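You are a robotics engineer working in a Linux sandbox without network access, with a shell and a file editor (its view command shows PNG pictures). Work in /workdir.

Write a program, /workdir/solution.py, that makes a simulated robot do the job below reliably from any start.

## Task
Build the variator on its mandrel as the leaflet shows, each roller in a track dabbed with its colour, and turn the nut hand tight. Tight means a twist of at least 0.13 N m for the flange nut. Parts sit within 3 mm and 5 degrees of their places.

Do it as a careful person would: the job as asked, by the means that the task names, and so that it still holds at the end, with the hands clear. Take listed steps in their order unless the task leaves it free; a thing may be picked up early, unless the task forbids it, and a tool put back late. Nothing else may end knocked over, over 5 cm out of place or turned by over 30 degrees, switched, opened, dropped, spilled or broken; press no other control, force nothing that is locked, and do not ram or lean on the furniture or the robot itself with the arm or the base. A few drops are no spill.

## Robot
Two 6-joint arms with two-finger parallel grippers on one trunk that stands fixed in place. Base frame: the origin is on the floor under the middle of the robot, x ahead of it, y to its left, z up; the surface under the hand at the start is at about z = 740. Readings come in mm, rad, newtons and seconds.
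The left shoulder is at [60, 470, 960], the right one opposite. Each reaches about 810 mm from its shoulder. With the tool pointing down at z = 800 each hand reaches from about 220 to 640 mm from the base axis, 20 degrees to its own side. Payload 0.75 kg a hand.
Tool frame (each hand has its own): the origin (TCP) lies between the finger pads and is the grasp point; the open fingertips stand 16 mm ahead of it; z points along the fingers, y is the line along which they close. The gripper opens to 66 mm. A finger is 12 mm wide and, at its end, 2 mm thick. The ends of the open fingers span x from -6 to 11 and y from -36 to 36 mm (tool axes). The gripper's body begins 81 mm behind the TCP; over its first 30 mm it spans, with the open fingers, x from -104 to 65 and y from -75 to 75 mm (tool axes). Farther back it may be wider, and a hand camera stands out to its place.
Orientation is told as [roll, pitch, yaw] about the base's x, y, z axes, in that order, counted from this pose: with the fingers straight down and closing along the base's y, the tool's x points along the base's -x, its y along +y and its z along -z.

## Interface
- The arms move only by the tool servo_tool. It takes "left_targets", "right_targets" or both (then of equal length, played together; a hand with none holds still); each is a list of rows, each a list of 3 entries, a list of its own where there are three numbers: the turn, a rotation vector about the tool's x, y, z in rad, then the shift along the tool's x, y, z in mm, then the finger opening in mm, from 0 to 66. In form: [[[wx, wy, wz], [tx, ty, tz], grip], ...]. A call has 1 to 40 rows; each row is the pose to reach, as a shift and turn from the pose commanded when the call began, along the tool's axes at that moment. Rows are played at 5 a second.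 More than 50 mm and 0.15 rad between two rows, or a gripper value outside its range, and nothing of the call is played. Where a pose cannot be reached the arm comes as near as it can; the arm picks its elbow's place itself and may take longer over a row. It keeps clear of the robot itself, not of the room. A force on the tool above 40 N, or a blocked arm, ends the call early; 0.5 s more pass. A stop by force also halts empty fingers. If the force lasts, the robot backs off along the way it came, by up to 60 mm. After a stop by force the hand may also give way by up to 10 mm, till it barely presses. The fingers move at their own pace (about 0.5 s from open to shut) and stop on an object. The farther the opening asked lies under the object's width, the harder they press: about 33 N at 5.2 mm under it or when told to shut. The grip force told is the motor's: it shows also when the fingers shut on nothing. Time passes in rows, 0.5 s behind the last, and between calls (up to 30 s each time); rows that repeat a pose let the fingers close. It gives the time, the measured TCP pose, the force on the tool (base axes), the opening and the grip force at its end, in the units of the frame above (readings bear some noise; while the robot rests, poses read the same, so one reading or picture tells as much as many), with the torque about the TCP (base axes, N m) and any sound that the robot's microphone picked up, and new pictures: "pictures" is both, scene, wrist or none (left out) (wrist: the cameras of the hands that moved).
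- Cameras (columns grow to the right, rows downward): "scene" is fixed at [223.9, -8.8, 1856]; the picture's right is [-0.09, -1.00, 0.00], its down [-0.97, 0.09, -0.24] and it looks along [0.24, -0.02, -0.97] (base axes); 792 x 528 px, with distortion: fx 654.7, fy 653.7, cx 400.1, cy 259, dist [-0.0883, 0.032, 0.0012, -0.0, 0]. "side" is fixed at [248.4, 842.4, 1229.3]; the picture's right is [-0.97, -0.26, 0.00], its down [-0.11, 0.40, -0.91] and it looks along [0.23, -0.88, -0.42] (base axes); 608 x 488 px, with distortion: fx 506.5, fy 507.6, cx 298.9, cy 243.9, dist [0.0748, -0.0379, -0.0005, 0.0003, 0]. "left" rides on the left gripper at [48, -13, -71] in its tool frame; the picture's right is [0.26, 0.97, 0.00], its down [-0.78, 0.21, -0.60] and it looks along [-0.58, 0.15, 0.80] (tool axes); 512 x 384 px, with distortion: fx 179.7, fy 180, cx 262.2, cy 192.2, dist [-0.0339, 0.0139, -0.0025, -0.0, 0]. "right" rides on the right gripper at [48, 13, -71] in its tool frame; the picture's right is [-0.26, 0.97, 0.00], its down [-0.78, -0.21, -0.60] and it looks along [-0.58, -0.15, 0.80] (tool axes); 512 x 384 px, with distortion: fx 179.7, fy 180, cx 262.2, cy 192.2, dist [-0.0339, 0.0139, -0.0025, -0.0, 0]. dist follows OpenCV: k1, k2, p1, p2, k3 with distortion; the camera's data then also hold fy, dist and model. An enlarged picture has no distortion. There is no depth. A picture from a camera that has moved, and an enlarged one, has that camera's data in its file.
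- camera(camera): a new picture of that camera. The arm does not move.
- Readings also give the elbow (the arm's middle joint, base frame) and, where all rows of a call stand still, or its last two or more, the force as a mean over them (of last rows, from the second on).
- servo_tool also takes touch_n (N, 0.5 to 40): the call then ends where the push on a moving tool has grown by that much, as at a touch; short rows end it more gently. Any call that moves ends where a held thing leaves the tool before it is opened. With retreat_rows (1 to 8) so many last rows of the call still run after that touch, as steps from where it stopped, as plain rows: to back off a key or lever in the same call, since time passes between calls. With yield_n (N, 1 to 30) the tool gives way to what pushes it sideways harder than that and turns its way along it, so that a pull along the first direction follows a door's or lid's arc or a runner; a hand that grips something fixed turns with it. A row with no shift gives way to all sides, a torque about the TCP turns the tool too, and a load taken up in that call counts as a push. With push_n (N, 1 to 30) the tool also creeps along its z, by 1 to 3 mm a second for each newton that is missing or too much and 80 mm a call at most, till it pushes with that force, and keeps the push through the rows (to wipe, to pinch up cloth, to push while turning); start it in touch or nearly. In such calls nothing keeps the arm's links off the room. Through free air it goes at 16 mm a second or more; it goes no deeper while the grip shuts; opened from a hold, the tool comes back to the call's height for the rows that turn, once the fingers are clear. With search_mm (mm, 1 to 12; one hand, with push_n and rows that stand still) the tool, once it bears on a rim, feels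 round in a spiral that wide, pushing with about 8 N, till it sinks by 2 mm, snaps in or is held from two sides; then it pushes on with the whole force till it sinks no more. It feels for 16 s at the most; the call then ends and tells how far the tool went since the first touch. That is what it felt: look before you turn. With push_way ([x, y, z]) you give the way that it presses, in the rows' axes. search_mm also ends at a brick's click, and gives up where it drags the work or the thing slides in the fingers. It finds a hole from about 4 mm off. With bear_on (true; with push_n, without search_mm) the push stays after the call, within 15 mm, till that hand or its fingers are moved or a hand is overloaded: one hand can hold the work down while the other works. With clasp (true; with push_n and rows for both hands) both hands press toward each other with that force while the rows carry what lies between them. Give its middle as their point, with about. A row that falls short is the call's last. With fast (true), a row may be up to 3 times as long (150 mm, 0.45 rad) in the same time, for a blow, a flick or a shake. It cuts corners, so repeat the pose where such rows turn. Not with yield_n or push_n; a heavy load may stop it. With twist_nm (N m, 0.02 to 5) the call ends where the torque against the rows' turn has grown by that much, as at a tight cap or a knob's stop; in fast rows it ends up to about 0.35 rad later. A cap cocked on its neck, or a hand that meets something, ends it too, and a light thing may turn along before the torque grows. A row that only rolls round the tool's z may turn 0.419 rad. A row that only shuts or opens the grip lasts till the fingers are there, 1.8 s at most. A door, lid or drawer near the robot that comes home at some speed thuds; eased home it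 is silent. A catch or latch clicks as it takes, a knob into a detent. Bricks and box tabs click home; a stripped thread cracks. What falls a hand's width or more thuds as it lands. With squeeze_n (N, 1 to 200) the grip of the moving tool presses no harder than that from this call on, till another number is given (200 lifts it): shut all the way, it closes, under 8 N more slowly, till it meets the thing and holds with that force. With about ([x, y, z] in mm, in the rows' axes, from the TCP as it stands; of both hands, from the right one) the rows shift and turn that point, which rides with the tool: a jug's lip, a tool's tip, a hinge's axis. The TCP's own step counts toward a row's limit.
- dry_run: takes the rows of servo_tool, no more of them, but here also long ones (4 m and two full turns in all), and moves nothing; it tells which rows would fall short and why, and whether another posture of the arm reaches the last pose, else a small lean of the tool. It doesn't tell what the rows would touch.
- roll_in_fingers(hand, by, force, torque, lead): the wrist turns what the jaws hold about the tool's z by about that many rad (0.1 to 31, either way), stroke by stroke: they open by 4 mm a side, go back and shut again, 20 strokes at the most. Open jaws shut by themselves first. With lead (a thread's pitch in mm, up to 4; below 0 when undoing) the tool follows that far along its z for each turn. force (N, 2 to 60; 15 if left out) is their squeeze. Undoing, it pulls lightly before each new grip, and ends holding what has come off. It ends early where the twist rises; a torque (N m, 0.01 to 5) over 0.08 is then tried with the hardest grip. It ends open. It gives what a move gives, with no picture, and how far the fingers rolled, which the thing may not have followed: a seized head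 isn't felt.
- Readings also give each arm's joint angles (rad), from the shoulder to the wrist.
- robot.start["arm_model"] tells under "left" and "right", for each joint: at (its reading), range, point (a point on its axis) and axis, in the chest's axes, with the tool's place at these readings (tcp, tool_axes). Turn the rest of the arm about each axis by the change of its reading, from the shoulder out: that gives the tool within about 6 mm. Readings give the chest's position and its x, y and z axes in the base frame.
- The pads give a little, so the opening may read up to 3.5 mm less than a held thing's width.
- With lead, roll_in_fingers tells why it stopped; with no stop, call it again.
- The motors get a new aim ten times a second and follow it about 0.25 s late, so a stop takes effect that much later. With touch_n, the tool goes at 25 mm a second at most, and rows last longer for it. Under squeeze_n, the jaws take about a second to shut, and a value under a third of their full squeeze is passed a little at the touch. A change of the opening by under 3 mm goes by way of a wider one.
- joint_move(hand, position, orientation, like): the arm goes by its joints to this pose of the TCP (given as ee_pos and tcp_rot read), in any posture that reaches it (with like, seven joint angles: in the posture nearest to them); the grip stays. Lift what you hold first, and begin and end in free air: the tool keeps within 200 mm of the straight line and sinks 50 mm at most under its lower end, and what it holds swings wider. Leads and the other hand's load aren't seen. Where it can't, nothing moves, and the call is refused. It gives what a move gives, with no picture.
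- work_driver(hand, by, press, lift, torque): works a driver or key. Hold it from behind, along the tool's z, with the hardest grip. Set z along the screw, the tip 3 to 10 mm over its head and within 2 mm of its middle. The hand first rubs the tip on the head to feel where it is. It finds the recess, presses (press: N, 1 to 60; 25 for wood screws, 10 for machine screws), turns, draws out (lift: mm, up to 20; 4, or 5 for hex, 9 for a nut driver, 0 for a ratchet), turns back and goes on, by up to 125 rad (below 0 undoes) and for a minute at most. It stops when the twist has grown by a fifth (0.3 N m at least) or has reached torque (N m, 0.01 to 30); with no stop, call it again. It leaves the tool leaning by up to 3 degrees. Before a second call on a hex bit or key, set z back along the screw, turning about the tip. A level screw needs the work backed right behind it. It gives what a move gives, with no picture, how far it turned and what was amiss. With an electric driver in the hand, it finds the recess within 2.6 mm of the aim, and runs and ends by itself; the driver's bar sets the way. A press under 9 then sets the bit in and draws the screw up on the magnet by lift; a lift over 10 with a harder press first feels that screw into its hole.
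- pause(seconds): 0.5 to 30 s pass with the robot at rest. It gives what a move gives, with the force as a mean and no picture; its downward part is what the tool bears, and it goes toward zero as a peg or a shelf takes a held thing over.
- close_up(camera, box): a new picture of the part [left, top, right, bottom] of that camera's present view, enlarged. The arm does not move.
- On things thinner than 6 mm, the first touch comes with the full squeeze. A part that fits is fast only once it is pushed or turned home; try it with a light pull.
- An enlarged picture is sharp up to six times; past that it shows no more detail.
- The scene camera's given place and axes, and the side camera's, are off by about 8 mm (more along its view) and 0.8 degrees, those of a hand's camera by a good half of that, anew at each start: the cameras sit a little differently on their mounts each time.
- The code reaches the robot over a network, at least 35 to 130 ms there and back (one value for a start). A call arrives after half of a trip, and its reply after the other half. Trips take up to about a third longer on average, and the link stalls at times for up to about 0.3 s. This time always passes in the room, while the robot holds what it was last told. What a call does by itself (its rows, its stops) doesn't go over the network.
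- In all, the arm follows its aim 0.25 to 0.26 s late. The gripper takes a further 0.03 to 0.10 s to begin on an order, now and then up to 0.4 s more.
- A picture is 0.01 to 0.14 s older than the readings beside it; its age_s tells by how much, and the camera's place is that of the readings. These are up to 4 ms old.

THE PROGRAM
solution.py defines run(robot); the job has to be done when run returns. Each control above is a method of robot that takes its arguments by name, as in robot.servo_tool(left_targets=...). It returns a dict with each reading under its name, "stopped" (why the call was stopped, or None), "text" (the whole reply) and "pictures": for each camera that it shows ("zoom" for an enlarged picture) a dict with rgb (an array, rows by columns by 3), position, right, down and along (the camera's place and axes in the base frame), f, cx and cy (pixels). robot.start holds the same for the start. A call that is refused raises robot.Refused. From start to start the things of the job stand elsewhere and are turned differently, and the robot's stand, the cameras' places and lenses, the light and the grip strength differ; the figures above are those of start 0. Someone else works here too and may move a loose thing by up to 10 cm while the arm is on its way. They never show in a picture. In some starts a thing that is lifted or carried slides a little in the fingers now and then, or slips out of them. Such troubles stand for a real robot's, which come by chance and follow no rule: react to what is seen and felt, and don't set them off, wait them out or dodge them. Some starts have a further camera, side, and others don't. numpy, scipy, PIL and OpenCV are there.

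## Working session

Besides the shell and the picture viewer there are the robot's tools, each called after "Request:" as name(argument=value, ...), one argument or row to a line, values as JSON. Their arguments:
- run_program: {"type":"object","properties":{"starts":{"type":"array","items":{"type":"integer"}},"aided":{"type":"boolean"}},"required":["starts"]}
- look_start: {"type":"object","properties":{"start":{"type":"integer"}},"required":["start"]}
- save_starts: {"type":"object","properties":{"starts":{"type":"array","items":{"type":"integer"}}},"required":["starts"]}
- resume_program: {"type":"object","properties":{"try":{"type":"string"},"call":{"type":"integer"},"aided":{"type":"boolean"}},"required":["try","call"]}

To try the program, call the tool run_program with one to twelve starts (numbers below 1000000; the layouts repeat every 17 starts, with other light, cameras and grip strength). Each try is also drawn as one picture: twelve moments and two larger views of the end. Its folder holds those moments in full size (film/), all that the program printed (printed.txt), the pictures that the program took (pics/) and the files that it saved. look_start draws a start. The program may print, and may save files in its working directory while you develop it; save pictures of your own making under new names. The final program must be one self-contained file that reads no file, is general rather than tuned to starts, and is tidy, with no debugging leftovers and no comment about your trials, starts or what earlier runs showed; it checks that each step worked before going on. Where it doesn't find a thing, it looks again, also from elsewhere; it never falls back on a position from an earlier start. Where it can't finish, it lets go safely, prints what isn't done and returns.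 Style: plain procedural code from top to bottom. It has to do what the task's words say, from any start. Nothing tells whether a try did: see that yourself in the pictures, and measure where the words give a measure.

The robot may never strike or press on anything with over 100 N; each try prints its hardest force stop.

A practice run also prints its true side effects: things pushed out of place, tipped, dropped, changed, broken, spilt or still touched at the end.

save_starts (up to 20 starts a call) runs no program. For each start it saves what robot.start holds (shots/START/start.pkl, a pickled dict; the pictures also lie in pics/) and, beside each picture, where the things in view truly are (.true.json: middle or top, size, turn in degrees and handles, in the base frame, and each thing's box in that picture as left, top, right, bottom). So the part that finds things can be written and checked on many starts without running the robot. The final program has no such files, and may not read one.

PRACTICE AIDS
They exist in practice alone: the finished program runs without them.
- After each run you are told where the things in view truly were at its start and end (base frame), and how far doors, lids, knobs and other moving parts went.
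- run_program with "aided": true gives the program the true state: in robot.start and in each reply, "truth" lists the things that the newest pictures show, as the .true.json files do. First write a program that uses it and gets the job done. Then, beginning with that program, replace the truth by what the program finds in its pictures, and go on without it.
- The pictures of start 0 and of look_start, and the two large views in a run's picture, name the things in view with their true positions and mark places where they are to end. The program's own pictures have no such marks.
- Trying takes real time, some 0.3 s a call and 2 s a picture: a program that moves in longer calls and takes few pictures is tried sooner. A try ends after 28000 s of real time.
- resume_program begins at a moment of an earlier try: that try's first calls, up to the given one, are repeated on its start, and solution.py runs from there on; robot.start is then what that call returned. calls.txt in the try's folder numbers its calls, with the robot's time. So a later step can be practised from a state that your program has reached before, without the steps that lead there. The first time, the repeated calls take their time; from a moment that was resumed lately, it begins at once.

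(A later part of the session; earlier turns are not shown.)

```bash
cd /workdir; cat dev/g_move.py dev/h_plan.py
```

```text
# ---------------------------------------------------------------- keeping clear of things on the way

MAIN, LEAST_STEP = [0, 1, 2, 4], np.array([0, 5, 5, 0, 5, 0]) / 1000
PARKED = {h: pose([330, y, 1020], DOWN) for h, y in zip(HANDS, (400, -400))}
BODY = np.array([(x, y, -81, 4) for x in (-22, -11, 0, 11, 22) for y in np.linspace(-76, 76, 13)]
                + [(x, y, -108, 5) for x in (-22, 22) for y in (-76, -50, 50, 76)]
                + [(x, y, z, 5) for x, z in ((45, -83), (54, -77), (62, -70), (69, -82), (55, -93), (34, -90)) for y in (-24, -8, 8, 24)]
                + [(x, y, z, 5) for x, z in ((-99, -102), (-108, -122), (-77, -110), (-55, -119), (-38, -125)) for y in (-22, -7, 7, 22)]
                + [(0, 0, z, 45) for z in (-135, -165, -200)], float)


def hand_points(opening):
    """Points on the hand, each with the gap that it needs."""
    s = np.array([0, 2, 4, 7, 10, 14, 19, 25, 32, 40, 50, 62, 75, 88])[:, None, None, None]
    across, outer, side = np.linspace(0, 1, 5)[:, None, None], np.array([0, 1])[:, None], np.array([-1, 1])
    wide = np.minimum(s, 72)
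    x = -1.26 - 0.369 * wide + across * (10 + 0.561 * wide)
    y = side * (opening / 2 - 0.09 + 0.105 * s + outer * np.minimum(1.74 + 0.351 * s, 22))
    return np.vstack([np.stack(np.broadcast_arrays(x, y, 15.19 - s, 0.2 + 0.035 * s), -1).reshape(-1, 4), BODY])


def part_points(part):
    """Points on a part, in its own frame."""
    return np.vstack([part["shape"]["hull"], part["shape"]["X"][::4]])


def clearance(poses, points, solids, floor=True):
    """The least gap to spare between points that ride on any of the poses and the things around."""
    poses = np.reshape(poses, (-1, 4, 4))
    X = points[:, :3] @ np.swapaxes(poses[:, :3, :3], 1, 2) + poses[:, None, :3, 3]
    needed = points[:, 3] if points.shape[1] > 3 else np.zeros(len(points))
    return (gaps(X.reshape(-1, 3), solids, 14 + needed.max(), floor).reshape(X.shape[:2]) - needed).min()


def strain(h, T):
    """How awkward tool poses are for an arm; infinite where it does not reach them."""
    q0, q1, q2, q3, q4, q5 = np.moveaxis(joints_for(h, T), -1, 0)
    bend = q2 - CRANK
    ok = (bend > 0.47) & (bend < 2.5) & (np.abs(q0) < 1.9) & (q1 < 1.19) & (np.abs(q3) < 1.9) & (q4 > 0.3) & (q4 < 2.05) & (np.abs(q5) < 2.85)
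    cost = 6 * (1 + T[..., 2, 2]) + 6 * np.maximum(0.85 - bend, 0) + 20 * np.maximum(0.6 - bend, 0) + 3 * np.maximum(0.6 - q4, 0) + 0.4 * q3 ** 2 + 0.1 * q5 ** 2
    return np.where(ok, cost, np.inf)


def within_reach(h, T):
    """The pose, drawn in toward the shoulder as far as it has to be."""
    wrist = T[:3, 3] - HAND * T[:3, 2] - SHOULDER[h]
    beyond = np.hypot(*wrist[:2]) - np.sqrt(592 ** 2 - wrist[2] ** 2)
    return shifted(T, -max(beyond, 0) * unit(wrist * [1, 1, 0]))


def plumb(h, T, rise):
    """The joints along the way straight up from a pose."""
    return [joints_for(h, within_reach(h, shifted(T, z * UP))) for z in np.linspace(0, rise, int(abs(rise) / 18) + 2)]


def here(h):
    return tool_pose(h, ARM[h]["q"])


def go_on(reply):
    if reply["stopped"]:
        raise Setback(reply["stopped"])
    if any(arm["held"] and arm["width"] < arm["held"]["width"] - 2 for arm in ARM.values()):
        raise Setback("a part slipped in the fingers")
    return reply


def go(h, path, **options):
    return go_on(follow(h, path, **options))


def is_parked(h):
    return np.linalg.norm(here(h)[:3, 3] - PARKED[h][:3, 3]) < 60


def travel(h, T, **options):
    """Moves one hand to a pose, once the other is out of the way."""
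    for other in HANDS:
        if other != h and not is_parked(other):
            carry(other, PARKED[other])
    return carry(h, T, **options)


def carry(h, T, **options):
    """Up, across and down, no higher than the things between require."""
    start, part = here(h), ARM[h]["held"]
    points, solids = hand_points(ARM[h]["width"]), others(part)
    if part:
        points = np.vstack([points, np.insert(apply(part["in_hand"], part_points(part)), 3, 0, 1)])
    for z in np.arange(max(start[2, 3], T[2, 3]), 1200, 15):
        rise, fall = plumb(h, start, z - start[2, 3]), plumb(h, T, z - T[2, 3])[::-1]
        across = np.linspace(rise[-1], fall[0], 2 * steps_between(h, rise[-1], fall[0], 30) + 1)
        poses = tool_pose(h, across)
        ends = min(clearance(poses[[0, -1]], points, solids), 12)
        if z > 1020 or (ends > 4 and clearance(poses, points, solids) > ends - 2):
            break
    path = rise[1:] * int(z > start[2, 3] + 2) + fall[:1] + fall[1:] * int(z > T[2, 3] + 2)
    return go(h, path, stride=28 if part else 40, **options)


def settle(h, T, point):
    """Brings a point of the tool down to where it is at the pose T; gives what is missing.

    The joints stick, and more so when they turn back, so each keeps its way through the last two steps."""
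    arm, goal = ARM[h], joints_for(h, T)
    step = goal - joints_for(h, shifted(T, 5 * UP))
    way = np.where(np.abs(step) > 0.002, np.sign(step), np.where(arm["way"] < 0, -1, 1))
    step[MAIN] = (way * np.maximum(np.abs(step), LEAST_STEP))[MAIN]
    aside = np.array([0.003 * way[0], 0, 0, 0, 0, 0])
    path = plumb(h, shifted(T, 20 * UP), max(here(h)[2, 3] - T[2, 3] - 20, 0))[-2:0:-1]
    go(h, [q - 2 * aside for q in path] + [goal - 4 * step - 2 * aside, goal - 2 * step - aside], stride=12)
    weight, aimed = 1 / np.array([0.2, 0.2, 0.3, 0.01, 0.01, 0.01]), arm["q"]
    for target in (tool_pose(h, goal - step * [0, 1, 1, 1, 1, 1]), T):
        miss = mismatch(target, tool_pose(h, aimed + 1e-4 * np.eye(7, 6, -1)), point)
        if miss[0, 2] > 10:
            break
        J, change = ((miss[1:] - miss[0]).T / 1e-4)[:, MAIN], np.zeros(6)
        bounds = np.where(way[MAIN] > 0, 0, -np.inf), np.where(way[MAIN] < 0, 0, np.inf)
        change[MAIN] = lsq_linear(J * weight[:, None], -miss[0] * weight, bounds, method="bvls").x
        go_on(play(h, [arm["q"] + arm["lead"] + change] * 2, touch_n=25))
        aimed = (aimed + change + arm["q"]) / 2
    return mismatch(here(h), T, point)[:3]


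# ---------------------------------------------------------------- taking pictures

def zoom(h, box):
    picture = W["robot"].close_up(camera=h, box=[int(b) for b in box])["pictures"]["zoom"]
    return dict(hand_view(h, picture), n=picture["n"])  #D
    return hand_view(h, picture)


def look(h, X, radius):
    """An enlarged picture of what lies within the radius of a point."""
    lens = W["lens", h]
    u, depth = project(dict(lens, T=here(h) @ mount(h)), np.array(X, float))
    off = (u - lens["c"]) / lens["f"]
    u = lens["c"] + lens["f"] * off * (1 - 0.025 * min(off @ off, 4))
    half = np.clip(lens["f"] * radius / max(depth, radius) * np.sqrt(1 + off @ off), 32, 186) * np.array([4 / 3, 1])
    u = np.clip(u, half + 1, lens["size"] - half - 1)
    return zoom(h, np.r_[u - half, u + half])


def viewpoint(h, X, distance, lowest, earlier=(), spare=20):
    """A pose from which a hand's camera has a good view of a point, unlike the earlier ones: (cost, pose)."""
    facing = np.arctan2(*(X - SHOULDER[h])[1::-1])
    yaw, tilt, far = (a.ravel() for a in np.meshgrid(facing + np.radians(np.arange(-90, 91, 15)), np.radians([-15, 0, 15, 30, 42]), [1, 1.25, 1.6, 2, 2.6]))
    R = tool_axes(yaw, tilt)
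    eye = CAL[h]["mount"][:3, 3]
    sight = R @ unit(np.array([-0.17, -0.006 * eye[1], 1.0]))
    poses = pose(X - sight * (far * distance)[:, None] - R @ eye, R)
    cost = 0.5 * strain(h, poses) + 5 * np.log(far) + 3 * (1 + sight[:, 2]) + np.where(poses[:, 2, 3] < lowest, np.inf, 0)
    for T in earlier:
        cost += 5 * np.exp(-(np.linalg.norm(poses[:, :3, :3] - T[:3, :3], axis=(1, 2)) / 0.9) ** 2)
    points, solids = hand_points(66), others()
    if LEAFLET["T"] is None:
        cost[poses[:, 0, 3] > 560] = np.inf
    ring = X + 14 * np.array([(1, 0, 0), (0, 1, 0), (-1, 0, 0), (0, -1, 0)])
    around = [(m, T) for m, T in solids if np.linalg.norm(apply(T, m["middle"]) - X) > 30]
    best = np.inf, None
    for k in np.argsort(cost):
        if cost[k] >= best[0]:
            break
        if clearance(poses[k], points + [0, 0, 0, spare], solids) > 0:
            blocked = sum(hidden(m, apply(inv(T), ring), apply(inv(T) @ poses[k], eye)) for m, T in around if m["radius"] > 20) > 0
            best = min(best, (cost[k] + 4 * np.mean(blocked), poses[k]), key=lambda b: b[0])
    return best


def go_to_see(X, distance, earlier, lowest=830):
    """Brings the hand that can do it best to a new viewpoint, which joins the earlier ones; gives that hand."""
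    rated = {h: viewpoint(h, X, distance, lowest, earlier, 60 if ARM[h]["held"] else 20) for h in HANDS}
    h = min(HANDS, key=lambda h: rated[h][0] + 1.5 * is_parked(h) + 3 * bool(ARM[h]["held"]))
    if rated[h][1] is None:
        raise Setback("no hand can get a view of the place")
    earlier.append(rated[h][1])
    travel(h, earlier[-1])
    if ARM[h]["width"] < 55 and not ARM[h]["held"]:
        set_fingers(h, 66)
    return h


# ---------------------------------------------------------------- choosing grips, and stops on the way

LEG = 10.0
EYE = np.array([48.0, 0.0, -71.0])
COLUMN = np.array([0, 3, 7, 12, 18, 26, 36, 48, 62, 78, 95])


def column(T, rise):
    return shifted(T, np.append(COLUMN[COLUMN < rise], rise)[:, None] * UP)


def rate_grips(states, holds, floors, rise):
    """The cost for each hand, pose of a part and grip; infinite out of reach or where the hand would meet the floor."""
    T = states[:, None] @ np.array([g["G"] for g in holds])
    corners = np.array([[(x, y, z) for x, z, half in ((-1.3, 15.2, 2), (8.7, 15.2, 2), (62, -66, 0), (-99, -97, 0), (0, -77, 76))
                         for y in (-half - g["width"] / 2 * (z > 0), half + g["width"] / 2 * (z > 0))] for g in holds])
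    ok = (T[..., 2, 2] < -0.45) & (np.einsum("snj,nkj->snk", T[..., 2, :3], corners).min(2) + T[..., 2, 3] > floors[:, None])
    cost = np.full((2,) + ok.shape, np.inf)
    for i, h in enumerate(HANDS):
        cost[i][ok] = np.maximum(strain(h, T[ok]), strain(h, shifted(T[ok], rise * UP)))
    return cost


def room_to_take(part, lying, T, grip):
    """What it costs to take a part that lies so at the tool pose T, and how wide the fingers can open for it."""
    around = others(part)
    if clearance(T, hand_points(grip["width"]), around) > 0:
        for margin, cost in ((6, 0), (4, 0.5), (2.2, 1.5)):
            points, poses = hand_points(grip["width"] + 2 * margin), column(T, 40)
            if clearance(poses, points, around + [(part["shape"], lying)]) > 0:
                loose = [(p["shape"], p["T"]) for p in PARTS if p is not part and p["T"] is not None and not p["seated"]]
                return cost + 2 * (clearance(poses, points, loose, floor=False) < 2), grip["width"] + 2 * margin
    return np.inf, None


def room_to_leave(part, T, grip, rise):
    """What it costs to let go of a part at the tool pose T, how far above it that has to be, and how wide the fingers can open."""
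    around = others(part)
    for margin, cost in ((4, 0), (1.7, 0.6)):
        points = np.vstack([hand_points(grip["width"]), hand_points(grip["width"] + 2 * margin)[:-len(BODY)]])
        lift = next((z for z in range(6) if clearance(shifted(T, z * UP), points, around) > 0), None)
        if lift is not None and clearance(column(shifted(T, lift * UP), rise), points, around) > 0:
            blind = hidden(MANDREL["shape"], apply(inv(MANDREL["T"]) @ T, grip["pad"][None]), apply(inv(MANDREL["T"]) @ T, EYE), -5)[0]
            return cost + 0.3 * lift + 3 * (blind and is_any(part["kind"], ROLLER, SLIDER)), dict(lift=lift, release=grip["width"] + 2 * margin)
    return np.inf, {}


def free_spots(part):
    """Places spread over the table where a part can be put down between two grips."""
    x, y = (a.ravel() for a in np.meshgrid(np.arange(290, 620, 15.0), np.arange(-390, 440, 15.0)))
    X, size = np.stack([x, y, 0 * x], 1), part["shape"]["radius"]
    X[:, 2] = ground(X)
    u = project(MAP, X)[0].round().astype(int)
    room = np.minimum(gaps(X + 4 * UP, others(part, *BOARDS.values()), 90, floor=False), W["table"][u[:, 1], u[:, 0]] - 8)
    for h, board in BOARDS.items():
        Y = apply(inv(board["T"]), X)[:, :2]
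        edge = np.abs((np.abs(Y) - [140, 110]).max(1))
        room = np.minimum(room, np.min([edge + 10] + [np.hypot(*(Y - (x, y)).T) - r + 8 for x, y, r, _ in PEGS[h]], 0))
    spots = []
    for anchor in ((360, 0), (460, 0), (400, 170), (400, -170), (430, 330), (430, -330)):
        merit = np.minimum(room - size, 55) - 0.3 * np.hypot(x - anchor[0], y - anchor[1]) - 8 * (X[:, 2] > TABLE)
        k = np.where(room > size + 12, merit, -np.inf).argmax()
        if room[k] > size + 12 and all(np.linalg.norm(X[k] - s) > 45 for s in spots):
            spots.append(X[k])
    return spots


def stops_for(part):
    """The poses in which a part may lie on the way, those in which it may be let go, and which of the first each of the second leads to."""
    k, m = part["kind"], part["shape"]
    lying, let_go, leads, costs = [], [], [], []
    yaws = pose(R=rz(np.radians(np.arange(0, 360, 30 if len(k["rests"]) > 1 else 120))))
    for X in free_spots(part):
        for n, (R, _) in enumerate(k["rests"]):
            tips = [turn(a * axis) for a in k["tips"] * (n == 0) if a for axis in np.vstack([np.eye(3)[:2], -np.eye(3)[:2]])]
            poses = [pose(X) @ yaws @ pose(-X) @ resting(m, tip @ R, X) for tip in [LEVEL] + tips]
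            leads += [len(yaws) * len(lying) + np.arange(len(yaws))] * len(poses)
            costs += [np.full(len(yaws), 2 * (n > 0) + 5 * np.linalg.norm(rotvec(tip))) for tip in [LEVEL] + tips]
            lying.append(poses[0])
            let_go += poses
    return [np.concatenate(a) if a else None for a in (lying, let_go, leads, costs)]


def rise_over(k):
    """How far above its seat a part hovers before it is lowered."""
    return 22 + k["mouth"] - k["seat"] if is_any(k, ROLLER, SLIDER) else 156 - k["seat"]


def skewed(part, angle):
    return nudge(part["T"], np.r_[0, 0, 0, angle * UP], middle_of(part))


def plan(part, goals, held=None):
    """The best way to bring a part to one of the goals; gives its first leg, with the cost of the whole.

    held: the hand and the grip, if the part is in one already."""
    best = dict(cost=np.inf)
    for with_stops in (False, True):
        for skew in (0, 0.3, -0.3) if is_any(part["kind"], NUT, SLIDER) and not held else (0,):
            if best["cost"] > (1 + with_stops) * LEG + 8 * (skew != 0):
                leg = cheapest_way(part, goals, held, with_stops, skew)
                best = min(best, dict(leg, cost=leg["cost"] + 4 * (skew != 0), skew=skew), key=lambda b: b["cost"])
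    return best


def cheapest_way(part, goals, held, with_stops, skew):
    """skew: how far the first grip is turned off the part's faces, which the closing fingers then set straight."""
    k = part["kind"]
    holds = k["grips"] + ([held[1]] if held else [])
    goals = (np.array(goals)[:, None] @ k["same"]).reshape(-1, 4, 4)
    starts, ends, leads, costs = skewed(part, skew)[None], goals, np.zeros(0, int), np.zeros(0)
    take = rate_grips(starts, holds, np.array([TABLE]), 40)
    leave = rate_grips(goals, holds, np.full(len(goals), TABLE), rise_over(k))
    if with_stops:
        lying, let_go, leads, costs = stops_for(part)
        if lying is None:
            return dict(cost=np.inf)
        take = np.concatenate([take, rate_grips(lying, holds, ground(lying[:, :3, 3]), 40)], 1)
        leave = np.concatenate([leave, rate_grips(let_go, holds, ground(let_go[:, :3, 3]) - 3, 40)], 1)
        starts, ends = np.concatenate([starts, lying]), np.concatenate([goals, let_go])
    take += LEG + np.array([g["cost"] for g in holds])
    if held:
        take[:, 0], take[:, :, -1] = np.inf, np.inf
        take[HANDS.index(held[0]), 0, -1] = LEG
    G, checked = np.array([g["G"] for g in holds]), {}
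    for _ in range(600):
        worth = np.r_[np.zeros(len(goals)), np.full(len(leads), np.inf)]
        for _ in range(4 if with_stops else 1):
            onward = (leave + worth[:, None]).min(1)
            value = (take + onward[:, None]).min((0, 2))
            used, worth = worth, np.r_[worth[:len(goals)], value[1 + leads] + costs]
        if not np.isfinite(value[0]):
            break
        legs, s, changed = [], 0, False
        while not changed and len(legs) < 5:
            i, g = np.unravel_index((take[:, s] + onward).argmin(), onward.shape)
            e = (leave[i, :, g] + used).argmin()
            if ("take", s, g) not in checked:
                cost, checked["take", s, g] = (0, None) if held and s == 0 else room_to_take(part, starts[s] if s else part["T"], starts[s] @ G[g], holds[g])
                take[:, s, g] += cost
                changed |= cost > 0
            if ("leave", e, g) not in checked:
                T = ends[e] @ G[g]
                cost, how = room_to_leave(part, T, holds[g], rise_over(k) if e < len(goals) else 40)
                alike = [(e, g)] if e >= len(goals) else np.argwhere(np.abs((goals[:, None, :3] @ G[:, :, 2:]) - T[:3, 2:]).max((2, 3)) < 0.01)
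                for e2, g2 in alike:
                    if ("leave", e2, g2) not in checked and holds[g2]["width"] == holds[g]["width"] and abs((ends[e2] @ G[g2])[:3, 1] @ T[:3, 1]) > 0.999:
                        checked["leave", e2, g2] = how
                        leave[:, e2, g2] += cost
                changed |= cost > 0
            legs.append(dict(checked["leave", e, g], hand=HANDS[i], grip=holds[g], opening=checked["take", s, g], to=ends[e], home=e < len(goals)))
            if e < len(goals):
                break
            s = 1 + leads[e - len(goals)]
        if not changed:
            return dict(legs[0], cost=value[0], legs=legs)
    return dict(cost=np.inf)


def goals_for(part):
    """Where on the mandrel a part may go now."""
    k, M = part["kind"], MANDREL["T"]
    if not is_any(k, ROLLER, PLATE, SLIDER):
        return [M @ pose([0, 0, k["seat"]], rz(a)) for a in np.radians(np.arange(0, 120, 15) if k is PULLEY else [0])]
    face = parts_of(PULLEY)[0]
    axis = pose(np.append(face["T"][:2, 3], M[2, 3]), rz(yaw_of(face["T"])))
    if k is PLATE:
        return [pose(M[:3, 3] + k["seat"] * UP, axis[:3, :3])]
    if k is ROLLER:
        places = [axis @ pose(R=rz(a)) @ pose([31.2, 0, k["seat"]], ALONG_Y) for a, dab in zip(TRACKS, face["dabs"]) if dab == part["colour"]]
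    else:
        places = [axis @ pose(R=rz(n * THIRD)) @ pose([44, 0, k["seat"]]) for n in range(3)]
    return [T for T in places if all(np.linalg.norm(T[:3, 3] - p["T"][:3, 3]) > 15 for p in parts_of(k) if p["seated"])]


def yaw_of(T):
    return np.arctan2(T[1, 0], T[0, 0])


def about_shaft(angle):
    return pose(MANDREL["T"][:3, 3]) @ pose(R=rz(angle)) @ pose(-MANDREL["T"][:3, 3])


def turning_parts():
    return [p for p in PARTS if p["seated"] and is_any(p["kind"], PULLEY, ROLLER, PLATE, SLIDER)]


def spin_model(angle):
    for p in turning_parts():
        p["T"] = about_shaft(angle) @ p["T"]


def next_move(k):
    """The best thing to do for the parts of a kind that are not yet seated: a leg for one of them, or a turn of the pulley first."""
    waiting = sorted((p for p in parts_of(k) if not p["seated"] and p["T"] is not None), key=lambda p: -np.linalg.norm(p["T"][:2, 3] - MANDREL["T"][:2, 3]))
    if k is ROLLER:
        waiting = list({p["colour"]: p for p in waiting}.values())
    options = [dict(plan(p, goals_for(p)), part=p) for p in waiting if goals_for(p)]
    best = min(options, key=lambda o: o["cost"], default=dict(cost=np.inf))
    if is_any(k, ROLLER, SLIDER) and best["cost"] > 2 * LEG:
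        centre = MANDREL["T"][:3, 3]
        for h in HANDS:
            facing = np.arctan2(*(SHOULDER[h] - centre)[1::-1])
            angle, _ = min(((wrap(facing - np.arctan2(*(T[:3, 3] - centre)[1::-1])), n) for n, p in enumerate(waiting) for T in goals_for(p)), key=lambda a: abs(a[0]))
            if abs(angle) > 0.1 and np.linalg.norm((SHOULDER[h] - centre)[:2]) < 740:
                spin_model(angle)
                cost = min(plan(p, goals_for(p))["cost"] for p in waiting if goals_for(p)) + 0.6 * LEG
                spin_model(-angle)
                if cost < best["cost"]:
                    best = dict(cost=cost, turn=angle)
    return best


def plan_stroke(part, holds, angle, hands=HANDS):
    """A grip with which a hand can turn a part on the shaft by as much of the angle as possible."""
    angles = np.linspace(0, angle, int(abs(angle) / 0.085) + 2)
    arcs = (about_shaft(angles) @ part["T"])[:, None] @ np.array([g["G"] for g in holds])
    options = []
    for h in hands:
        cost = np.maximum(strain(h, arcs), strain(h, shifted(arcs, 35 * UP)))
        count = np.isfinite(np.cumsum(cost, 0)).sum(0)
        options += [(cost[:n, g].mean() - 12 * abs(angles[n - 1]) + 2 * is_parked(h), h, g, n) for g, n in enumerate(count) if n > 1]
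    still = others(part, *turning_parts()) if part["kind"] is not NUT else others(part)
    for _, h, g, n in sorted(options)[:300]:
        cost, opening = room_to_take(part, part["T"], arcs[0, g], holds[g])
        if cost < np.inf and clearance(arcs[:n, g], hand_points(opening), still) > 0:
            return dict(hand=h, grip=holds[g], opening=opening, angle=angles[n - 1])
    raise Setback("no way to turn the " + part["kind"]["name"])
```

```bash
cd /workdir; cat dev/i_do.py dev/j_job.py dev/k_run.py dev/z_log.py
```

```text
# ---------------------------------------------------------------- watching the parts and the work

def alike(k, poses, T):
    """Of the poses and those that look the same for a kind of part, the one nearest to T."""
    poses = (np.reshape(poses, (-1, 1, 4, 4)) @ k["same"]).reshape(-1, 4, 4)
    best = poses[np.linalg.norm(mismatch(T, poses, k["shape"]["middle"]) * [1, 1, 1, 20, 20, 20], axis=1).argmin()]
    return best @ pose(R=rz(yaw_of(inv(best) @ T))) if k["round"] else best


def apart(part, T):
    """By how many mm a pose differs from the one believed for a part."""
    return np.linalg.norm(mismatch(part["T"], T, part["shape"]["middle"]) * [1, 1, 1, 25, 25, 25])


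def see_loose(h, part):
    """Looks at a part that lies under the hand and corrects its pose; gives by how much."""
    k, X = part["kind"], middle_of(part)
    v = look(h, X, k["shape"]["radius"] + 12)
    score, T = match([v], k, [part["T"]], 8, others(part))
    if score < 0.62:
        score, T = max((score, T), match([v], k, rest_guesses(k, X), 14, others(part)), key=lambda r: r[0])
    note("loose " + k["name"], v, [(k["shape"], T)], score)  #D
    if score < 0.48:
        part.update(T=None, last=X)
        raise Setback("the " + k["name"] + " is not where it was")
    T = alike(k, T, part["T"])
    say("  moved", mismatch(part["T"], T, k["shape"]["middle"]) * [1, 1, 1, 57, 57, 57])  #D
    change, part["T"] = apart(part, T), T
    return change


def see_held(h):
    """Looks how the part sits in the fingers; gives by how much that differs from what was believed."""
    part = ARM[h]["held"]
    k, m = part["kind"], part["shape"]
    part["T"] = here(h) @ part["in_hand"]
    v = look(h, middle_of(part), m["radius"] + 7)
    part["T"], solids = v["tool"] @ part["in_hand"], others(part)
    axes = np.kron(np.eye(2), v["tool"][:3, :3])
    belief = axes @ np.diag(1 / np.r_[1.5, 0.4, 1.5, np.radians([2, 8, 3])] ** 2) @ axes.T
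    starts = [part["T"] @ pose(R=rz(np.radians(a))) for a in ((0, -5, 5) if k is GEAR else (0,))]
    score, T = best_fit([v], m, starts, solids, belief, share=0.4)
    if score < 0.55:
        pad = apply(v["tool"], part["grip"]["pad"])
        guesses = [nudge(G, np.r_[0, 0, 0, a * v["tool"][:3, 1]], pad) for G in starts for a in np.radians(np.arange(-45, 46, 7.5))]
        starts = [G for _, G in search(v, m, guesses, 6, solids, 3)[:5]] or starts
        score, T = max((score, T), best_fit([v], m, starts, solids, belief / 4, share=0.4), key=lambda r: r[0])
    note("held " + k["name"], v, [(m, T)], score)  #D
    if score < 0.35:
        return 0.0
    T = alike(k, T, part["T"])
    say("  slid", mismatch(part["in_hand"], inv(v["tool"]) @ T, m["middle"]) * [1, 1, 1, 57, 57, 57], "width", ARM[h]["width"])  #D
    change = apart(part, T)
    part.update(T=T, in_hand=inv(v["tool"]) @ T)
    part["grip"] = dict(part["grip"], G=inv(part["in_hand"]))
    return change


def move_with(thing, T, riders):
    step = T @ np.linalg.inv(thing["T"])
    for t in [thing] + riders:
        t["T"] = step @ t["T"]


def move_work(T):
    """Takes the mandrel, with all that is on it, to stand at T."""
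    move_with(MANDREL, T, [p for p in PARTS if p["seated"]])


def see_work(h):
    """Looks at the mandrel and what turns on it, and corrects the poses of those that are in sight."""
    v, scores = look(h, apply(MANDREL["T"], [0, 0, 70]), 85), []
    for thing in [MANDREL] + [p for p in PARTS if p["seated"] and is_any(p["kind"], PULLEY, PLATE)]:
        m, solids = thing["shape"], others(thing)
        if len(seen_edges(v, m, thing["T"], solids)[0]) < 60:
            continue
        if thing is MANDREL:
            score, T = best_fit([v], m, [thing["T"]], solids, spread(1, 0.2, 0.03, 1), share=0)
        else:
            score, T = best_fit([v], m, [thing["T"] @ pose(R=rz(a)) for a in np.radians([0, -3, 3, -7, 7])], solids, spread(0.6, 0.2, 0.3, 5), share=0)
        note("work " + thing.get("kind", dict(name="mandrel"))["name"], v, [(m, T)], score)  #D
        say("  off", mismatch(thing["T"], T, np.zeros(3)) * [1, 1, 1, 57, 57, 57])  #D
        scores.append(score)
        if score > 0.45 and thing is MANDREL:
            move_work(T)
        elif score > 0.45:
            off = (T - MANDREL["T"])[:3, 3] * [1, 1, 0]
            move_work(shifted(MANDREL["T"], unit(off) * max(np.linalg.norm(off) - 0.8, 0)))
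            move_with(thing, T, [p for p in parts_of(ROLLER if thing["kind"] is PULLEY else SLIDER) if p["seated"]])
    if max(scores, default=1) < 0.45:
        W["work in doubt"] = True
        raise Setback("the mandrel is not where it was")
    return v


def read_dabs():
    """Notes which colour each track of the seated pulley face is dabbed with."""
    face, blueness, earlier = parts_of(PULLEY)[0], np.zeros(6), []
    while np.count_nonzero(blueness) < 5 and len(earlier) < 4:
        v = see_work(go_to_see(middle_of(face), 190, earlier, 900))
        for n, a in enumerate(TRACKS):
            X = apply(face["T"] @ pose(R=rz(a)), DAB + 2.2 * np.array([(0, 0, 0), (0, 1, 0), (0, -1, 0), (0.74, 0, 0.68), (-0.74, 0, -0.68)]) + 0.2 * UP)
            X = X[in_sight(v, X, others())]
            if len(X) > 1:
                blueness[n] += np.diff(tint(np.median(sample(v, project(v, X)[0][None])[0], 0)))[0]
    say("dabs", blueness)  #D
    face["dabs"] = ["blue" if b > np.median(blueness) else "yellow" for b in blueness]


def is_home(k, T, goal):
    miss = mismatch(goal, alike(k, T, goal), k["shape"]["middle"])
    askew = np.linalg.norm(miss[3:] if k is SLIDER else np.cross(T[:3, 2], goal[:3, 2]))
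    return np.hypot(*miss[:2]) < 3 and abs(miss[2]) < 3.2 and askew < 0.12


def see_seated(h, part, felt):
    """Looks whether a part has reached its seat. One look will do if the hand has felt it go down, else it takes two sides."""
    k, m = part["kind"], part["shape"]
    goal, part["goal"], part["T"] = part["goal"], None, None
    earlier, views = [here(h)], []
    for n in range(3):
        if n or not felt:
            h = go_to_see(apply(goal, m["middle"]), 130 + m["radius"], earlier)
        if is_any(k, ROLLER, SLIDER):
            see_work(h)
            goal = alike(k, goals_for(part), goal)
        X, solids = apply(goal, m["middle"]), others(part)
        views.insert(0, look(h, X, m["radius"] + (12 if felt and not n else 35)))
        shrink, score = int(np.clip(pixels_per_mm(views[0], goal) * 0.6, 1, 6)), 0
        if felt:
            starts = [goal @ pose(R=rz(a)) for a in (0, -0.06, 0.06)]
            starts += [T for _, T in search(views[0], m, starts[:1], 2.5, solids, shrink)]
            score, T = best_fit(views[:1], m, starts, solids, spread(1, 1, 0.7, 5), share=0.25)
        if n and not (score > 0.45 and is_home(k, T, goal)):
            guesses = [L for z in np.arange(0, k["mouth"] - k["seat"] + 5, 4) for L in leaning(shifted(goal, z * UP), 0.3, X + z * UP)]
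            starts = [goal] + [T for _, T in search(views[0], m, guesses, 10, solids, shrink)[:6]]
            score, T = best_fit(views, m, starts, solids, spread(3, 3, 8, 15), share=0.25)
            part["T"] = T if score > 0.55 else None
        if score:  #D
            note("seated " + k["name"], views[0], [(m, T)], score)  #D
            say("  off", mismatch(goal, T, m["middle"]) * [1, 1, 1, 57, 57, 57])  #D
        if score > 0.45 and is_home(k, T, goal):
            return part.update(T=T, seated=True, last=None)
    raise Setback("the " + k["name"] + " is not in its seat")


# ---------------------------------------------------------------- handling the parts

def rise(h, height, **options):
    return go(h, plumb(h, here(h), height)[1:], stride=15, **options)


def descend(h, T, point, near=1.3, above=1.5):
    """Brings the tool down to a pose, and tries anew where it lands too far to the side or above."""
    for n in range(6):
        miss = settle(h, T, point)
        say("  settled", miss)  #D
        if np.hypot(*miss[:2]) < near + 0.15 * n and -above - 0.15 * n < miss[2] < 1.5 + 0.25 * n:
            return
    if miss[2] < -above - 1.5:
        raise Setback("the hand met something on its way down")


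def creep(h, point, to, via=None):
    """Lets a point of the tool creep down toward a place till it meets something; gives how far above the place it ends."""
    arm = ARM[h]
    while True:
        at, lead = apply(here(h), point), arm["lead"]
        left = at[2] - to[2]
        way = via - at if via is not None and at[2] > via[2] + 6 else np.append((to - at)[:2], -np.clip(left, 15, 25))
        way = unit(way) @ forward(h, arm["q"] + lead)[:3, :3]
        reply = go_on(stay(h, int(np.clip(left / 3 + 2, 3, 8 if via is None else 5)), push_n=4.5, push_way=way.tolist()))
        arm["lead"] = lead
        went = at[2] - apply(here(h), point)[2]
        say("  crept to", apply(here(h), point) - to, "force", reply[h + "_ft_force"])  #D
        if left - went < -1.5 or went < 0.4:
            return left - went


def close_on(h, width):
    set_fingers(h, 0)
    say("  closed", ARM[h]["width"], "for", width)  #D
    if not width - 4.5 < ARM[h]["width"] < width + 2.5:
        raise Setback("the fingers did not close on the part")


def way_out(part):
    """The shift to the side that a part needs before it can be lifted past its neighbours."""
    solids = [(p["shape"], p["T"]) for p in PARTS if p is not part and p["T"] is not None and not p["seated"]]
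    shifts = [np.zeros(3)] + [8 * rz(a)[:, 0] for a in np.arange(8) * np.pi / 4]
    room = [clearance(shifted(part["T"], d + np.arange(2, 30, 1.5)[:, None] * UP), part_points(part), solids, floor=False) for d in shifts]
    return shifts[0 if room[0] > 0 else np.argmax(room)]


def pick(part, leg):
    """Takes a part up, unless a close look shows that it needs another grip."""
    h, grip = leg["hand"], leg["grip"]
    ARM[h]["grip"] = min(leg["opening"], 66)
    travel(h, within_reach(h, shifted(skewed(part, leg["skew"]) @ grip["G"], 40 * UP)))
    if see_loose(h, part) > 3.5:
        return
    descend(h, skewed(part, leg["skew"]) @ grip["G"], grip["pad"])
    close_on(h, grip["width"])
    in_hand = inv(here(h)) @ skewed(part, leg["skew"])
    in_hand[1, 3] = inv(grip["G"])[1, 3]
    part.update(in_hand=in_hand, grip=grip, width=ARM[h]["width"], origin=skewed(part, leg["skew"]))
    ARM[h]["held"] = part
    aside = way_out(part)
    if aside.any():
        go(h, [joints_for(h, shifted(here(h), aside + UP))], stride=4)
    rise(h, 35)
    see_held(h)


def let_go(h, opening, height):
    ARM[h]["held"] = None
    set_fingers(h, opening)
    rise(h, height)


def put_aside(part, leg):
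    """Puts the held part down on the table, to be taken up another way."""
    h, k = leg["hand"], part["kind"]
    part["goal"] = None
    travel(h, within_reach(h, shifted(leg["to"] @ inv(part["in_hand"]), 35 * UP)))
    if see_held(h) > 3.5:
        return
    point = apply(part["in_hand"], k["shape"]["middle"])
    descend(h, shifted(leg["to"] @ inv(part["in_hand"]), (leg["lift"] + 1.3) * UP), point, 2.5)
    let_go(h, leg["release"], 40)
    R = min((leg["to"][:3, :3] @ R.T for R, _ in k["rests"]), key=lambda R: -R[2, 2])
    part["T"] = resting(k["shape"], turn(np.cross(R[:, 2], UP)) @ leg["to"][:3, :3], apply(leg["to"], k["shape"]["middle"]))


def lower_onto(h, part, goal, offset):
    """Lowers the held part toward its goal, aimed off by an offset outward and sideways; gives how far above the goal it stops."""
    k, m = part["kind"], part["shape"]
    foot = apply(inv(goal), np.append(apply(goal, m["middle"])[:2], apply(goal, m["hull"])[:, 2].min()))
    outward = unit((apply(goal, foot) - MANDREL["T"][:3, 3]) * [1, 1, 0] + [1e-3, 0, 0])
    offset = offset[0] * outward + offset[1] * np.cross(UP, outward)
    over, notch = shifted(goal, offset + (k["mouth"] - k["seat"] + 2.5) * UP), None
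    if k is SLIDER:
        plate = parts_of(PLATE)[0]["T"]
        over = shifted(over, -0.8 * outward)
        goal = alike(k, [plate @ pose(R=rz(n * THIRD)) @ pose([44.5, 0, k["seat"] - PLATE["seat"]]) for n in range(3)], goal)
        notch = apply(goal, foot) + offset + 7.5 * UP
    descend(h, over @ inv(part["in_hand"]), apply(part["in_hand"], foot), 0.6 if is_any(k, ROLLER, SLIDER) else 1, 5)
    return creep(h, apply(part["in_hand"], foot), apply(goal, foot), notch)


def fit_on(part, leg):
    """Lowers the held part onto its seat and lets it go; where it catches, tries a little to the side."""
    h, k = leg["hand"], part["kind"]
    part["goal"] = leg["to"]
    for offset in ((0, 0), (0, 0), (0, 0.7), (0, -0.7), (-1, 0), (1, 0), (0, 1.4), (0, -1.4)):
        travel(h, within_reach(h, shifted(leg["to"] @ inv(part["in_hand"]), rise_over(k) * UP)))
        slid = see_held(h)
        see_work(h)
        goal = part["goal"] = alike(k, goals_for(part), leg["to"])
        if slid > 3.5 or np.linalg.norm((goal - leg["to"])[:3, 3]) > 5:
            return
        left = lower_onto(h, part, goal, offset)
        say("  left", left, "lift", leg["lift"])  #D
        if left < min(leg["lift"] + 6, 0.8 * (k["mouth"] - k["seat"])):
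            let_go(h, leg["release"], max(40, 150 + TABLE - apply(here(h), part["grip"]["pad"])[2]))
            part["last"] = goal[:3, 3]
            return see_seated(h, part, True)
    raise Setback("the " + k["name"] + " does not go down")


def spin(angle):
    """Turns the pulley face on its boss, so that the next place to fill comes within reach."""
    plate = parts_of(PLATE)[0]
    part, holds = (plate, PLATE["grips"]) if plate["seated"] else (parts_of(PULLEY)[0], RIM_GRIPS)
    stroke = plan_stroke(part, holds, angle)
    h, grip = stroke["hand"], stroke["grip"]
    say("spin", h, np.degrees(stroke["angle"]), "of", np.degrees(angle))  #D
    ARM[h]["grip"] = stroke["opening"]
    travel(h, within_reach(h, shifted(part["T"] @ grip["G"], 35 * UP)))
    see_work(h)
    descend(h, part["T"] @ grip["G"], grip["pad"])
    close_on(h, grip["width"])
    start = here(h)
    go(h, list(joints_for(h, about_shaft(np.linspace(0, stroke["angle"], int(abs(stroke["angle"]) / 0.07) + 2)[1:]) @ start)))
    spin_model(yaw_of(here(h) @ inv(start)))
    let_go(h, stroke["opening"], 35)
    see_work(h)


# ---------------------------------------------------------------- turning the nut

PITCH, FLAT = 1.5, np.pi / 3
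NUT_HOME = 129.0


def see_nut(h):
    """Looks how the nut stands on the thread; gives its height on the mandrel."""
    nut = parts_of(NUT)[0]
    v = look(h, middle_of(nut), 24)
    starts = [shifted(nut["T"], z * UP) @ pose(R=rz(a)) for z in (0, 2.5) for a in np.radians([0, -15, 15, 30])]
    score, T = best_fit([v], nut["shape"], starts, others(nut, MANDREL), spread(0.5, 2, 3, 15), share=0.2)
    note("nut", v, [(nut["shape"], T)], score)  #D
    T = alike(NUT, T, nut["T"])
    say("  nut at", (inv(MANDREL["T"]) @ T)[:3, 3], "tilt", np.degrees(T[:2, 2]), "yaw", np.degrees(yaw_of(T)), "believed", np.degrees(yaw_of(nut["T"])))  #D
    if score < 0.4:
        raise Setback("the nut is not to be seen on the thread")
    nut["T"] = pose(np.append(MANDREL["T"][:2, 3], T[2, 3]), rz(yaw_of(T)))
    return T[2, 3] - MANDREL["T"][2, 3]


def swing(h, T, first, last, **options):
    """Swings the tool about the shaft from one angle to another, counted from the pose T."""
    angles = np.linspace(first, last, int(abs(last - first) / 0.12) + 2)[1:]
    return follow(h, list(joints_for(h, about_shaft(angles) @ T)), pace=1, **options)


def tighten():
    """Runs the nut down stroke by stroke, till it has twice withstood the twist at the foot of the thread."""
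    nut = parts_of(NUT)[0]
    stroke = plan_stroke(nut, SPANNER_GRIPS, -3.3)
    h, grip, end = stroke["hand"], stroke["grip"], stroke["angle"]
    say("TIGHTEN", h, np.degrees(end), (nut["T"] @ grip["G"])[:3, 2])  #D
    ARM[h]["grip"] = 35
    top = nut["T"] @ grip["G"]
    travel(h, within_reach(h, shifted(top, 35 * UP)))
    see_work(h)
    see_nut(h)
    angle, withstood = None, 0
    for _ in range(70):
        top = shifted(top, apply(nut["T"] @ grip["G"], grip["pad"]) - apply(top, grip["pad"]))
        start = -((np.arctan2(top[1, 1], top[0, 1]) - yaw_of(nut["T"])) % FLAT)
        if angle is None:
            descend(h, about_shaft(start) @ top, grip["pad"])
        else:
            go_on(swing(h, top, angle, start))
        close_on(h, 18)
        before, yaw = here(h), yaw_of(nut["T"])
        reply = swing(h, shifted(top, -0.3 * UP), start, min(end, start - 0.3), twist_nm=0.3)
        turned = wrap(yaw_of(here(h) @ inv(before)) + np.pi * 0.8) - np.pi * 0.8
        say("  turned", np.degrees([start, turned]), reply["stopped"], reply[h + "_ft_force"], reply[h + "_wrist_torque"], ARM[h]["width"])  #D
        angle = start + turned
        nut["T"] = about_shaft(turned) @ shifted(nut["T"], PITCH * turned / (2 * np.pi) * UP)
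        set_fingers(h, 35)
        height = see_nut(h)
        if reply["stopped"] and "torque" not in reply["stopped"]:
            raise Setback(reply["stopped"])
        withstood = (withstood * (abs(wrap(yaw_of(nut["T"]) - yaw)) < 0.2) + 1) * bool(reply["stopped"])
        if withstood >= 2 and height < NUT_HOME + 1.2:
            W["tight"] = True
            return rise(h, 60)
        if withstood == 4:
            break
    raise Setback("the nut does not come tight")


# ---------------------------------------------------------------- setbacks

def get_clear():
    """Notes a part that has left the fingers, and draws the hands up."""
    for h in HANDS:
        arm, part = ARM[h], ARM[h]["held"]
        if is_parked(h) and not part:
            continue
        stay(h, 3)
        tips = apply(here(h), [3.7, 0, 15.2])
        on_work = MANDREL["T"] is not None and np.linalg.norm((tips - MANDREL["T"][:3, 3])[:2]) < 25 and tips[2] < TABLE + 138
        if part and arm["width"] < (part["width"] - 2 if on_work else 1.5):
            part.update(T=None, last=tips)
            arm["held"] = None
            set_fingers(h, part["width"] + 3)
        elif part:
            part["width"] = arm["width"]
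        elif arm["grip"] == 0:
            set_fingers(h, arm["width"] + 6)
        follow(h, plumb(h, here(h), np.clip(TABLE + 170 - tips[2], 20, 100))[1:], stride=15)


def find_work():
    """Finds the mandrel anew, near its last place."""
    m, earlier = MANDREL["shape"], []
    for _ in range(4):
        X = MANDREL["T"][:3, 3] + 45 * UP
        v = look(go_to_see(X, 270, earlier, 935), X, 190)
        loaded = [(p["shape"], inv(MANDREL["T"]) @ p["T"]) for p in PARTS if p["seated"]]
        found = search(v, m, [MANDREL["T"] @ pose(R=rz(a)) for a in np.radians(np.arange(-45, 46, 3))], 120, shrink=3)
        score, T = max((best_fit([v], m, [T], [(s, T @ on) for s, on in loaded], spread(5, 0.2, 0.03, 5), share=0.1)
                        for T in [MANDREL["T"]] + [T for _, T in found[:4]]), key=lambda r: r[0])
        note("find work", v, [(m, T)], score)  #D
        if score > 0.5:
            W["work in doubt"] = False
            return move_work(T)
    raise Setback("the mandrel was not found again")


def find_again(k):
    """Looks for the missing parts of a kind: where they were last, then over the whole table."""
    for part in parts_of(k):
        if part["T"] is None and part["last"] is not None:
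            if part["goal"] is not None and np.linalg.norm((part["last"] - MANDREL["T"][:3, 3])[:2]) < 70:
                return see_seated(HANDS[is_parked("left")], part, False)
            X, part["last"] = np.append(part["last"][:2], TABLE + 9), None
            examine(X, 45, [k])
    if is_any(k, *missing_kinds()):
        views = overview()
        find_parts(views, map_of(views))
    if is_any(k, *missing_kinds()):
        raise Setback("the " + k["name"] + " was not found")


def put_down(h):
    """Lowers what a hand holds onto a free spot of the table, just as it hangs in the fingers."""
    part = ARM[h]["held"]
    poses = [resting(part["shape"], rz(a) @ (here(h) @ part["in_hand"])[:3, :3], X) for X in free_spots(part) for a in np.arange(12) * np.pi / 6]
    for T in sorted(poses, key=lambda T: strain(h, T @ inv(part["in_hand"]))) + [part["origin"]]:
        cost, how = room_to_leave(part, T @ inv(part["in_hand"]), part["grip"], 40)
        if cost + strain(h, T @ inv(part["in_hand"])) < np.inf:
            return put_aside(part, dict(how, hand=h, to=T))
    raise Setback("no place to put the " + part["kind"]["name"] + " down")


# ---------------------------------------------------------------- the job

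def advance(k):
    """Does the next thing that brings a part of this kind nearer to its seat."""
    if k is ROLLER and "dabs" not in parts_of(PULLEY)[0]:
        return read_dabs()
    for h in HANDS:
        part = ARM[h]["held"]
        if part:
            leg = plan(part, goals_for(part), (h, part["grip"]))
            say("PUT", k["name"], h, leg.get("home"), leg["cost"], leg.get("lift"), leg.get("release"))  #D
            if leg["cost"] == np.inf:
                return put_down(h)
            return fit_on(part, leg) if leg["home"] else put_aside(part, leg)
    if is_any(k, *missing_kinds()):
        return find_again(k)
    move = next_move(k)
    say("MOVE", k["name"], move.get("hand"), move["cost"], len(move.get("legs", [])), move.get("opening"))  #D
    if move["cost"] == np.inf:
        raise Setback("no way to take the " + k["name"])
    return spin(move["turn"]) if "turn" in move else pick(move["part"], move)


def build():
    """Seats the parts in the leaflet's order and tightens the nut; after a setback it gets clear and tries anew."""
    setbacks = 0
    for _ in range(150):
        k = next((p["kind"] for p in PARTS if not p["seated"]), None)
        checkpoint(k["name"] if k else "tighten")  #D
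        try:
            if W.get("work in doubt"):
                find_work()
            elif k:
                advance(k)
            else:
                return tighten()
        except Setback as setback:
            say("SETBACK", setback)  #D
            setbacks += 1
            if setbacks > 6:  #D
                raise  #D
            if setbacks > 20:
                raise
            get_clear()
    raise Setback("too many steps")


def withdraw():
    """Puts down what is held and takes the hands away."""
    for _ in range(4):
        try:
            for h in HANDS:
                if ARM[h]["held"]:
                    put_down(h)
            for h in HANDS:
                if not is_parked(h) and not ARM[h]["held"]:
                    carry(h, PARKED[h])
        except Setback:
            get_clear()


def run(robot):
    robot = Logged(robot)  #D
    W["robot"] = robot
    take_in(robot.start)
    for h in HANDS:
        picture = robot.start["pictures"][h]
        W["lens", h] = dict(f=picture["f"], c=np.array([picture["cx"], picture["cy"]]), size=np.array([512, 384]))
        note_mount(h, robot.start)
    try:
        survey()
        checkpoint("survey")  #D
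        build()
    except (Setback, robot.Refused) as trouble:
        print("Stopped:", trouble)
        get_clear()
    withdraw()
    undone = [p["kind"]["name"] for p in PARTS if not p["seated"]] + ["tightening the nut"] * (not W.get("tight"))
    print("Not done: " + ", ".join(undone) if undone else "The variator is built and the nut is tight.")


import pickle, time, os


class Logged:
    def __init__(self, robot):
        self.robot, self.start, self.Refused, self.n, self.calls, self.t = robot, robot.start, robot.Refused, 0, 0, 0
        self.keep('start', {}, robot.start)

    def keep(self, tag, kw, r):
        d = {k: v for k, v in r.items() if k not in ('pictures',)}
        self.t = r.get('time_s', self.t)
        d['pictures'] = {c: {k: v for k, v in p.items() if k != 'rgb'} for c, p in r.get('pictures', {}).items()}
        d.update(tag=tag, args=kw, files={}, call=self.calls, cpu=time.process_time(), wall=time.time())
        for c, p in r.get('pictures', {}).items():
            if c == 'zoom':
                self.n += 1
                d['files'][c] = f = 'v%03d.png' % self.n
                cv2.imwrite(f, p['rgb'][..., ::-1], [cv2.IMWRITE_PNG_COMPRESSION, 1])
                p['n'] = self.n
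        pickle.dump(d, open('log.pkl', 'ab'))

    def __getattr__(self, name):
        def call(**kw):
            r = getattr(self.robot, name)(**kw)
            self.calls += 1
            self.keep(name, kw, r)
            return r
        return call


def state():
    return dict(CAL=CAL, ARM={h: dict(a, held=None if a['held'] is None else [p is a['held'] for p in PARTS].index(True)) for h, a in ARM.items()},
                W={k: v for k, v in W.items() if k != 'robot' and k != 'table'},
                sightings=[dict(s, thing=[t is s['thing'] for t in THINGS].index(True)) for s in SIGHTINGS],
                things=[{k: v for k, v in t.items() if k not in ('shape', 'kind', 'views')} for t in THINGS])


def restore(s):
    for h in HANDS:
        CAL[h].update(s['CAL'][h]); ARM[h].update(s['ARM'][h])
        if ARM[h]['held'] is not None: ARM[h]['held'] = PARTS[ARM[h]['held']]
    W.update(s['W'])
    for t, u in zip(THINGS, s['things']): t.update(u)
    SIGHTINGS[:] = [dict(u, thing=THINGS[u['thing']]) for u in s.get('sightings', [])]
    W['table'] = s.get('table')


def resume(robot, path):
    robot = Logged(robot)
    restore(pickle.load(open(path, 'rb')))
    W['robot'] = robot
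    robot.calls = int(path[-8:-4])
    return robot


def say(*a):
    r = W['robot']
    line = ' '.join(np.array2string(np.asarray(x, float), precision=2, suppress_small=True, max_line_width=200) if isinstance(x, (np.ndarray, list, tuple, float, np.floating)) else str(x) for x in a)
    open('trace.txt', 'a').write('%4d %5.0f %s\n' % (r.calls, r.t, line))


def note(tag, v, items, score, **kw):
    r = W['robot']
    say(tag, 'v%s' % (v or {}).get('n', ''), score)
    if v is not None and 'n' in v:
        pickle.dump(dict(tag=tag, n=v['n'], call=r.calls, score=score, view={k: x for k, x in v.items() if isinstance(k, str) and k not in ('rgb', 'fingers')},
                         items=[([i for i, t in enumerate(THINGS) if t['shape'] is m][0], T) for m, T in items], things=[t['T'] for t in THINGS], **kw), open('notes.pkl', 'ab'))
    elif v is not None:
        cv2.imwrite('map%03d.png' % r.calls, (v['rgb'] // 64).astype(np.uint8)[..., ::-1])


def checkpoint(tag):
    say('CHECKPOINT', tag, 'cpu', time.process_time())
    pickle.dump(dict(state(), table=W.get('table')), open('ck%04d.pkl' % W['robot'].calls, 'wb'))
```

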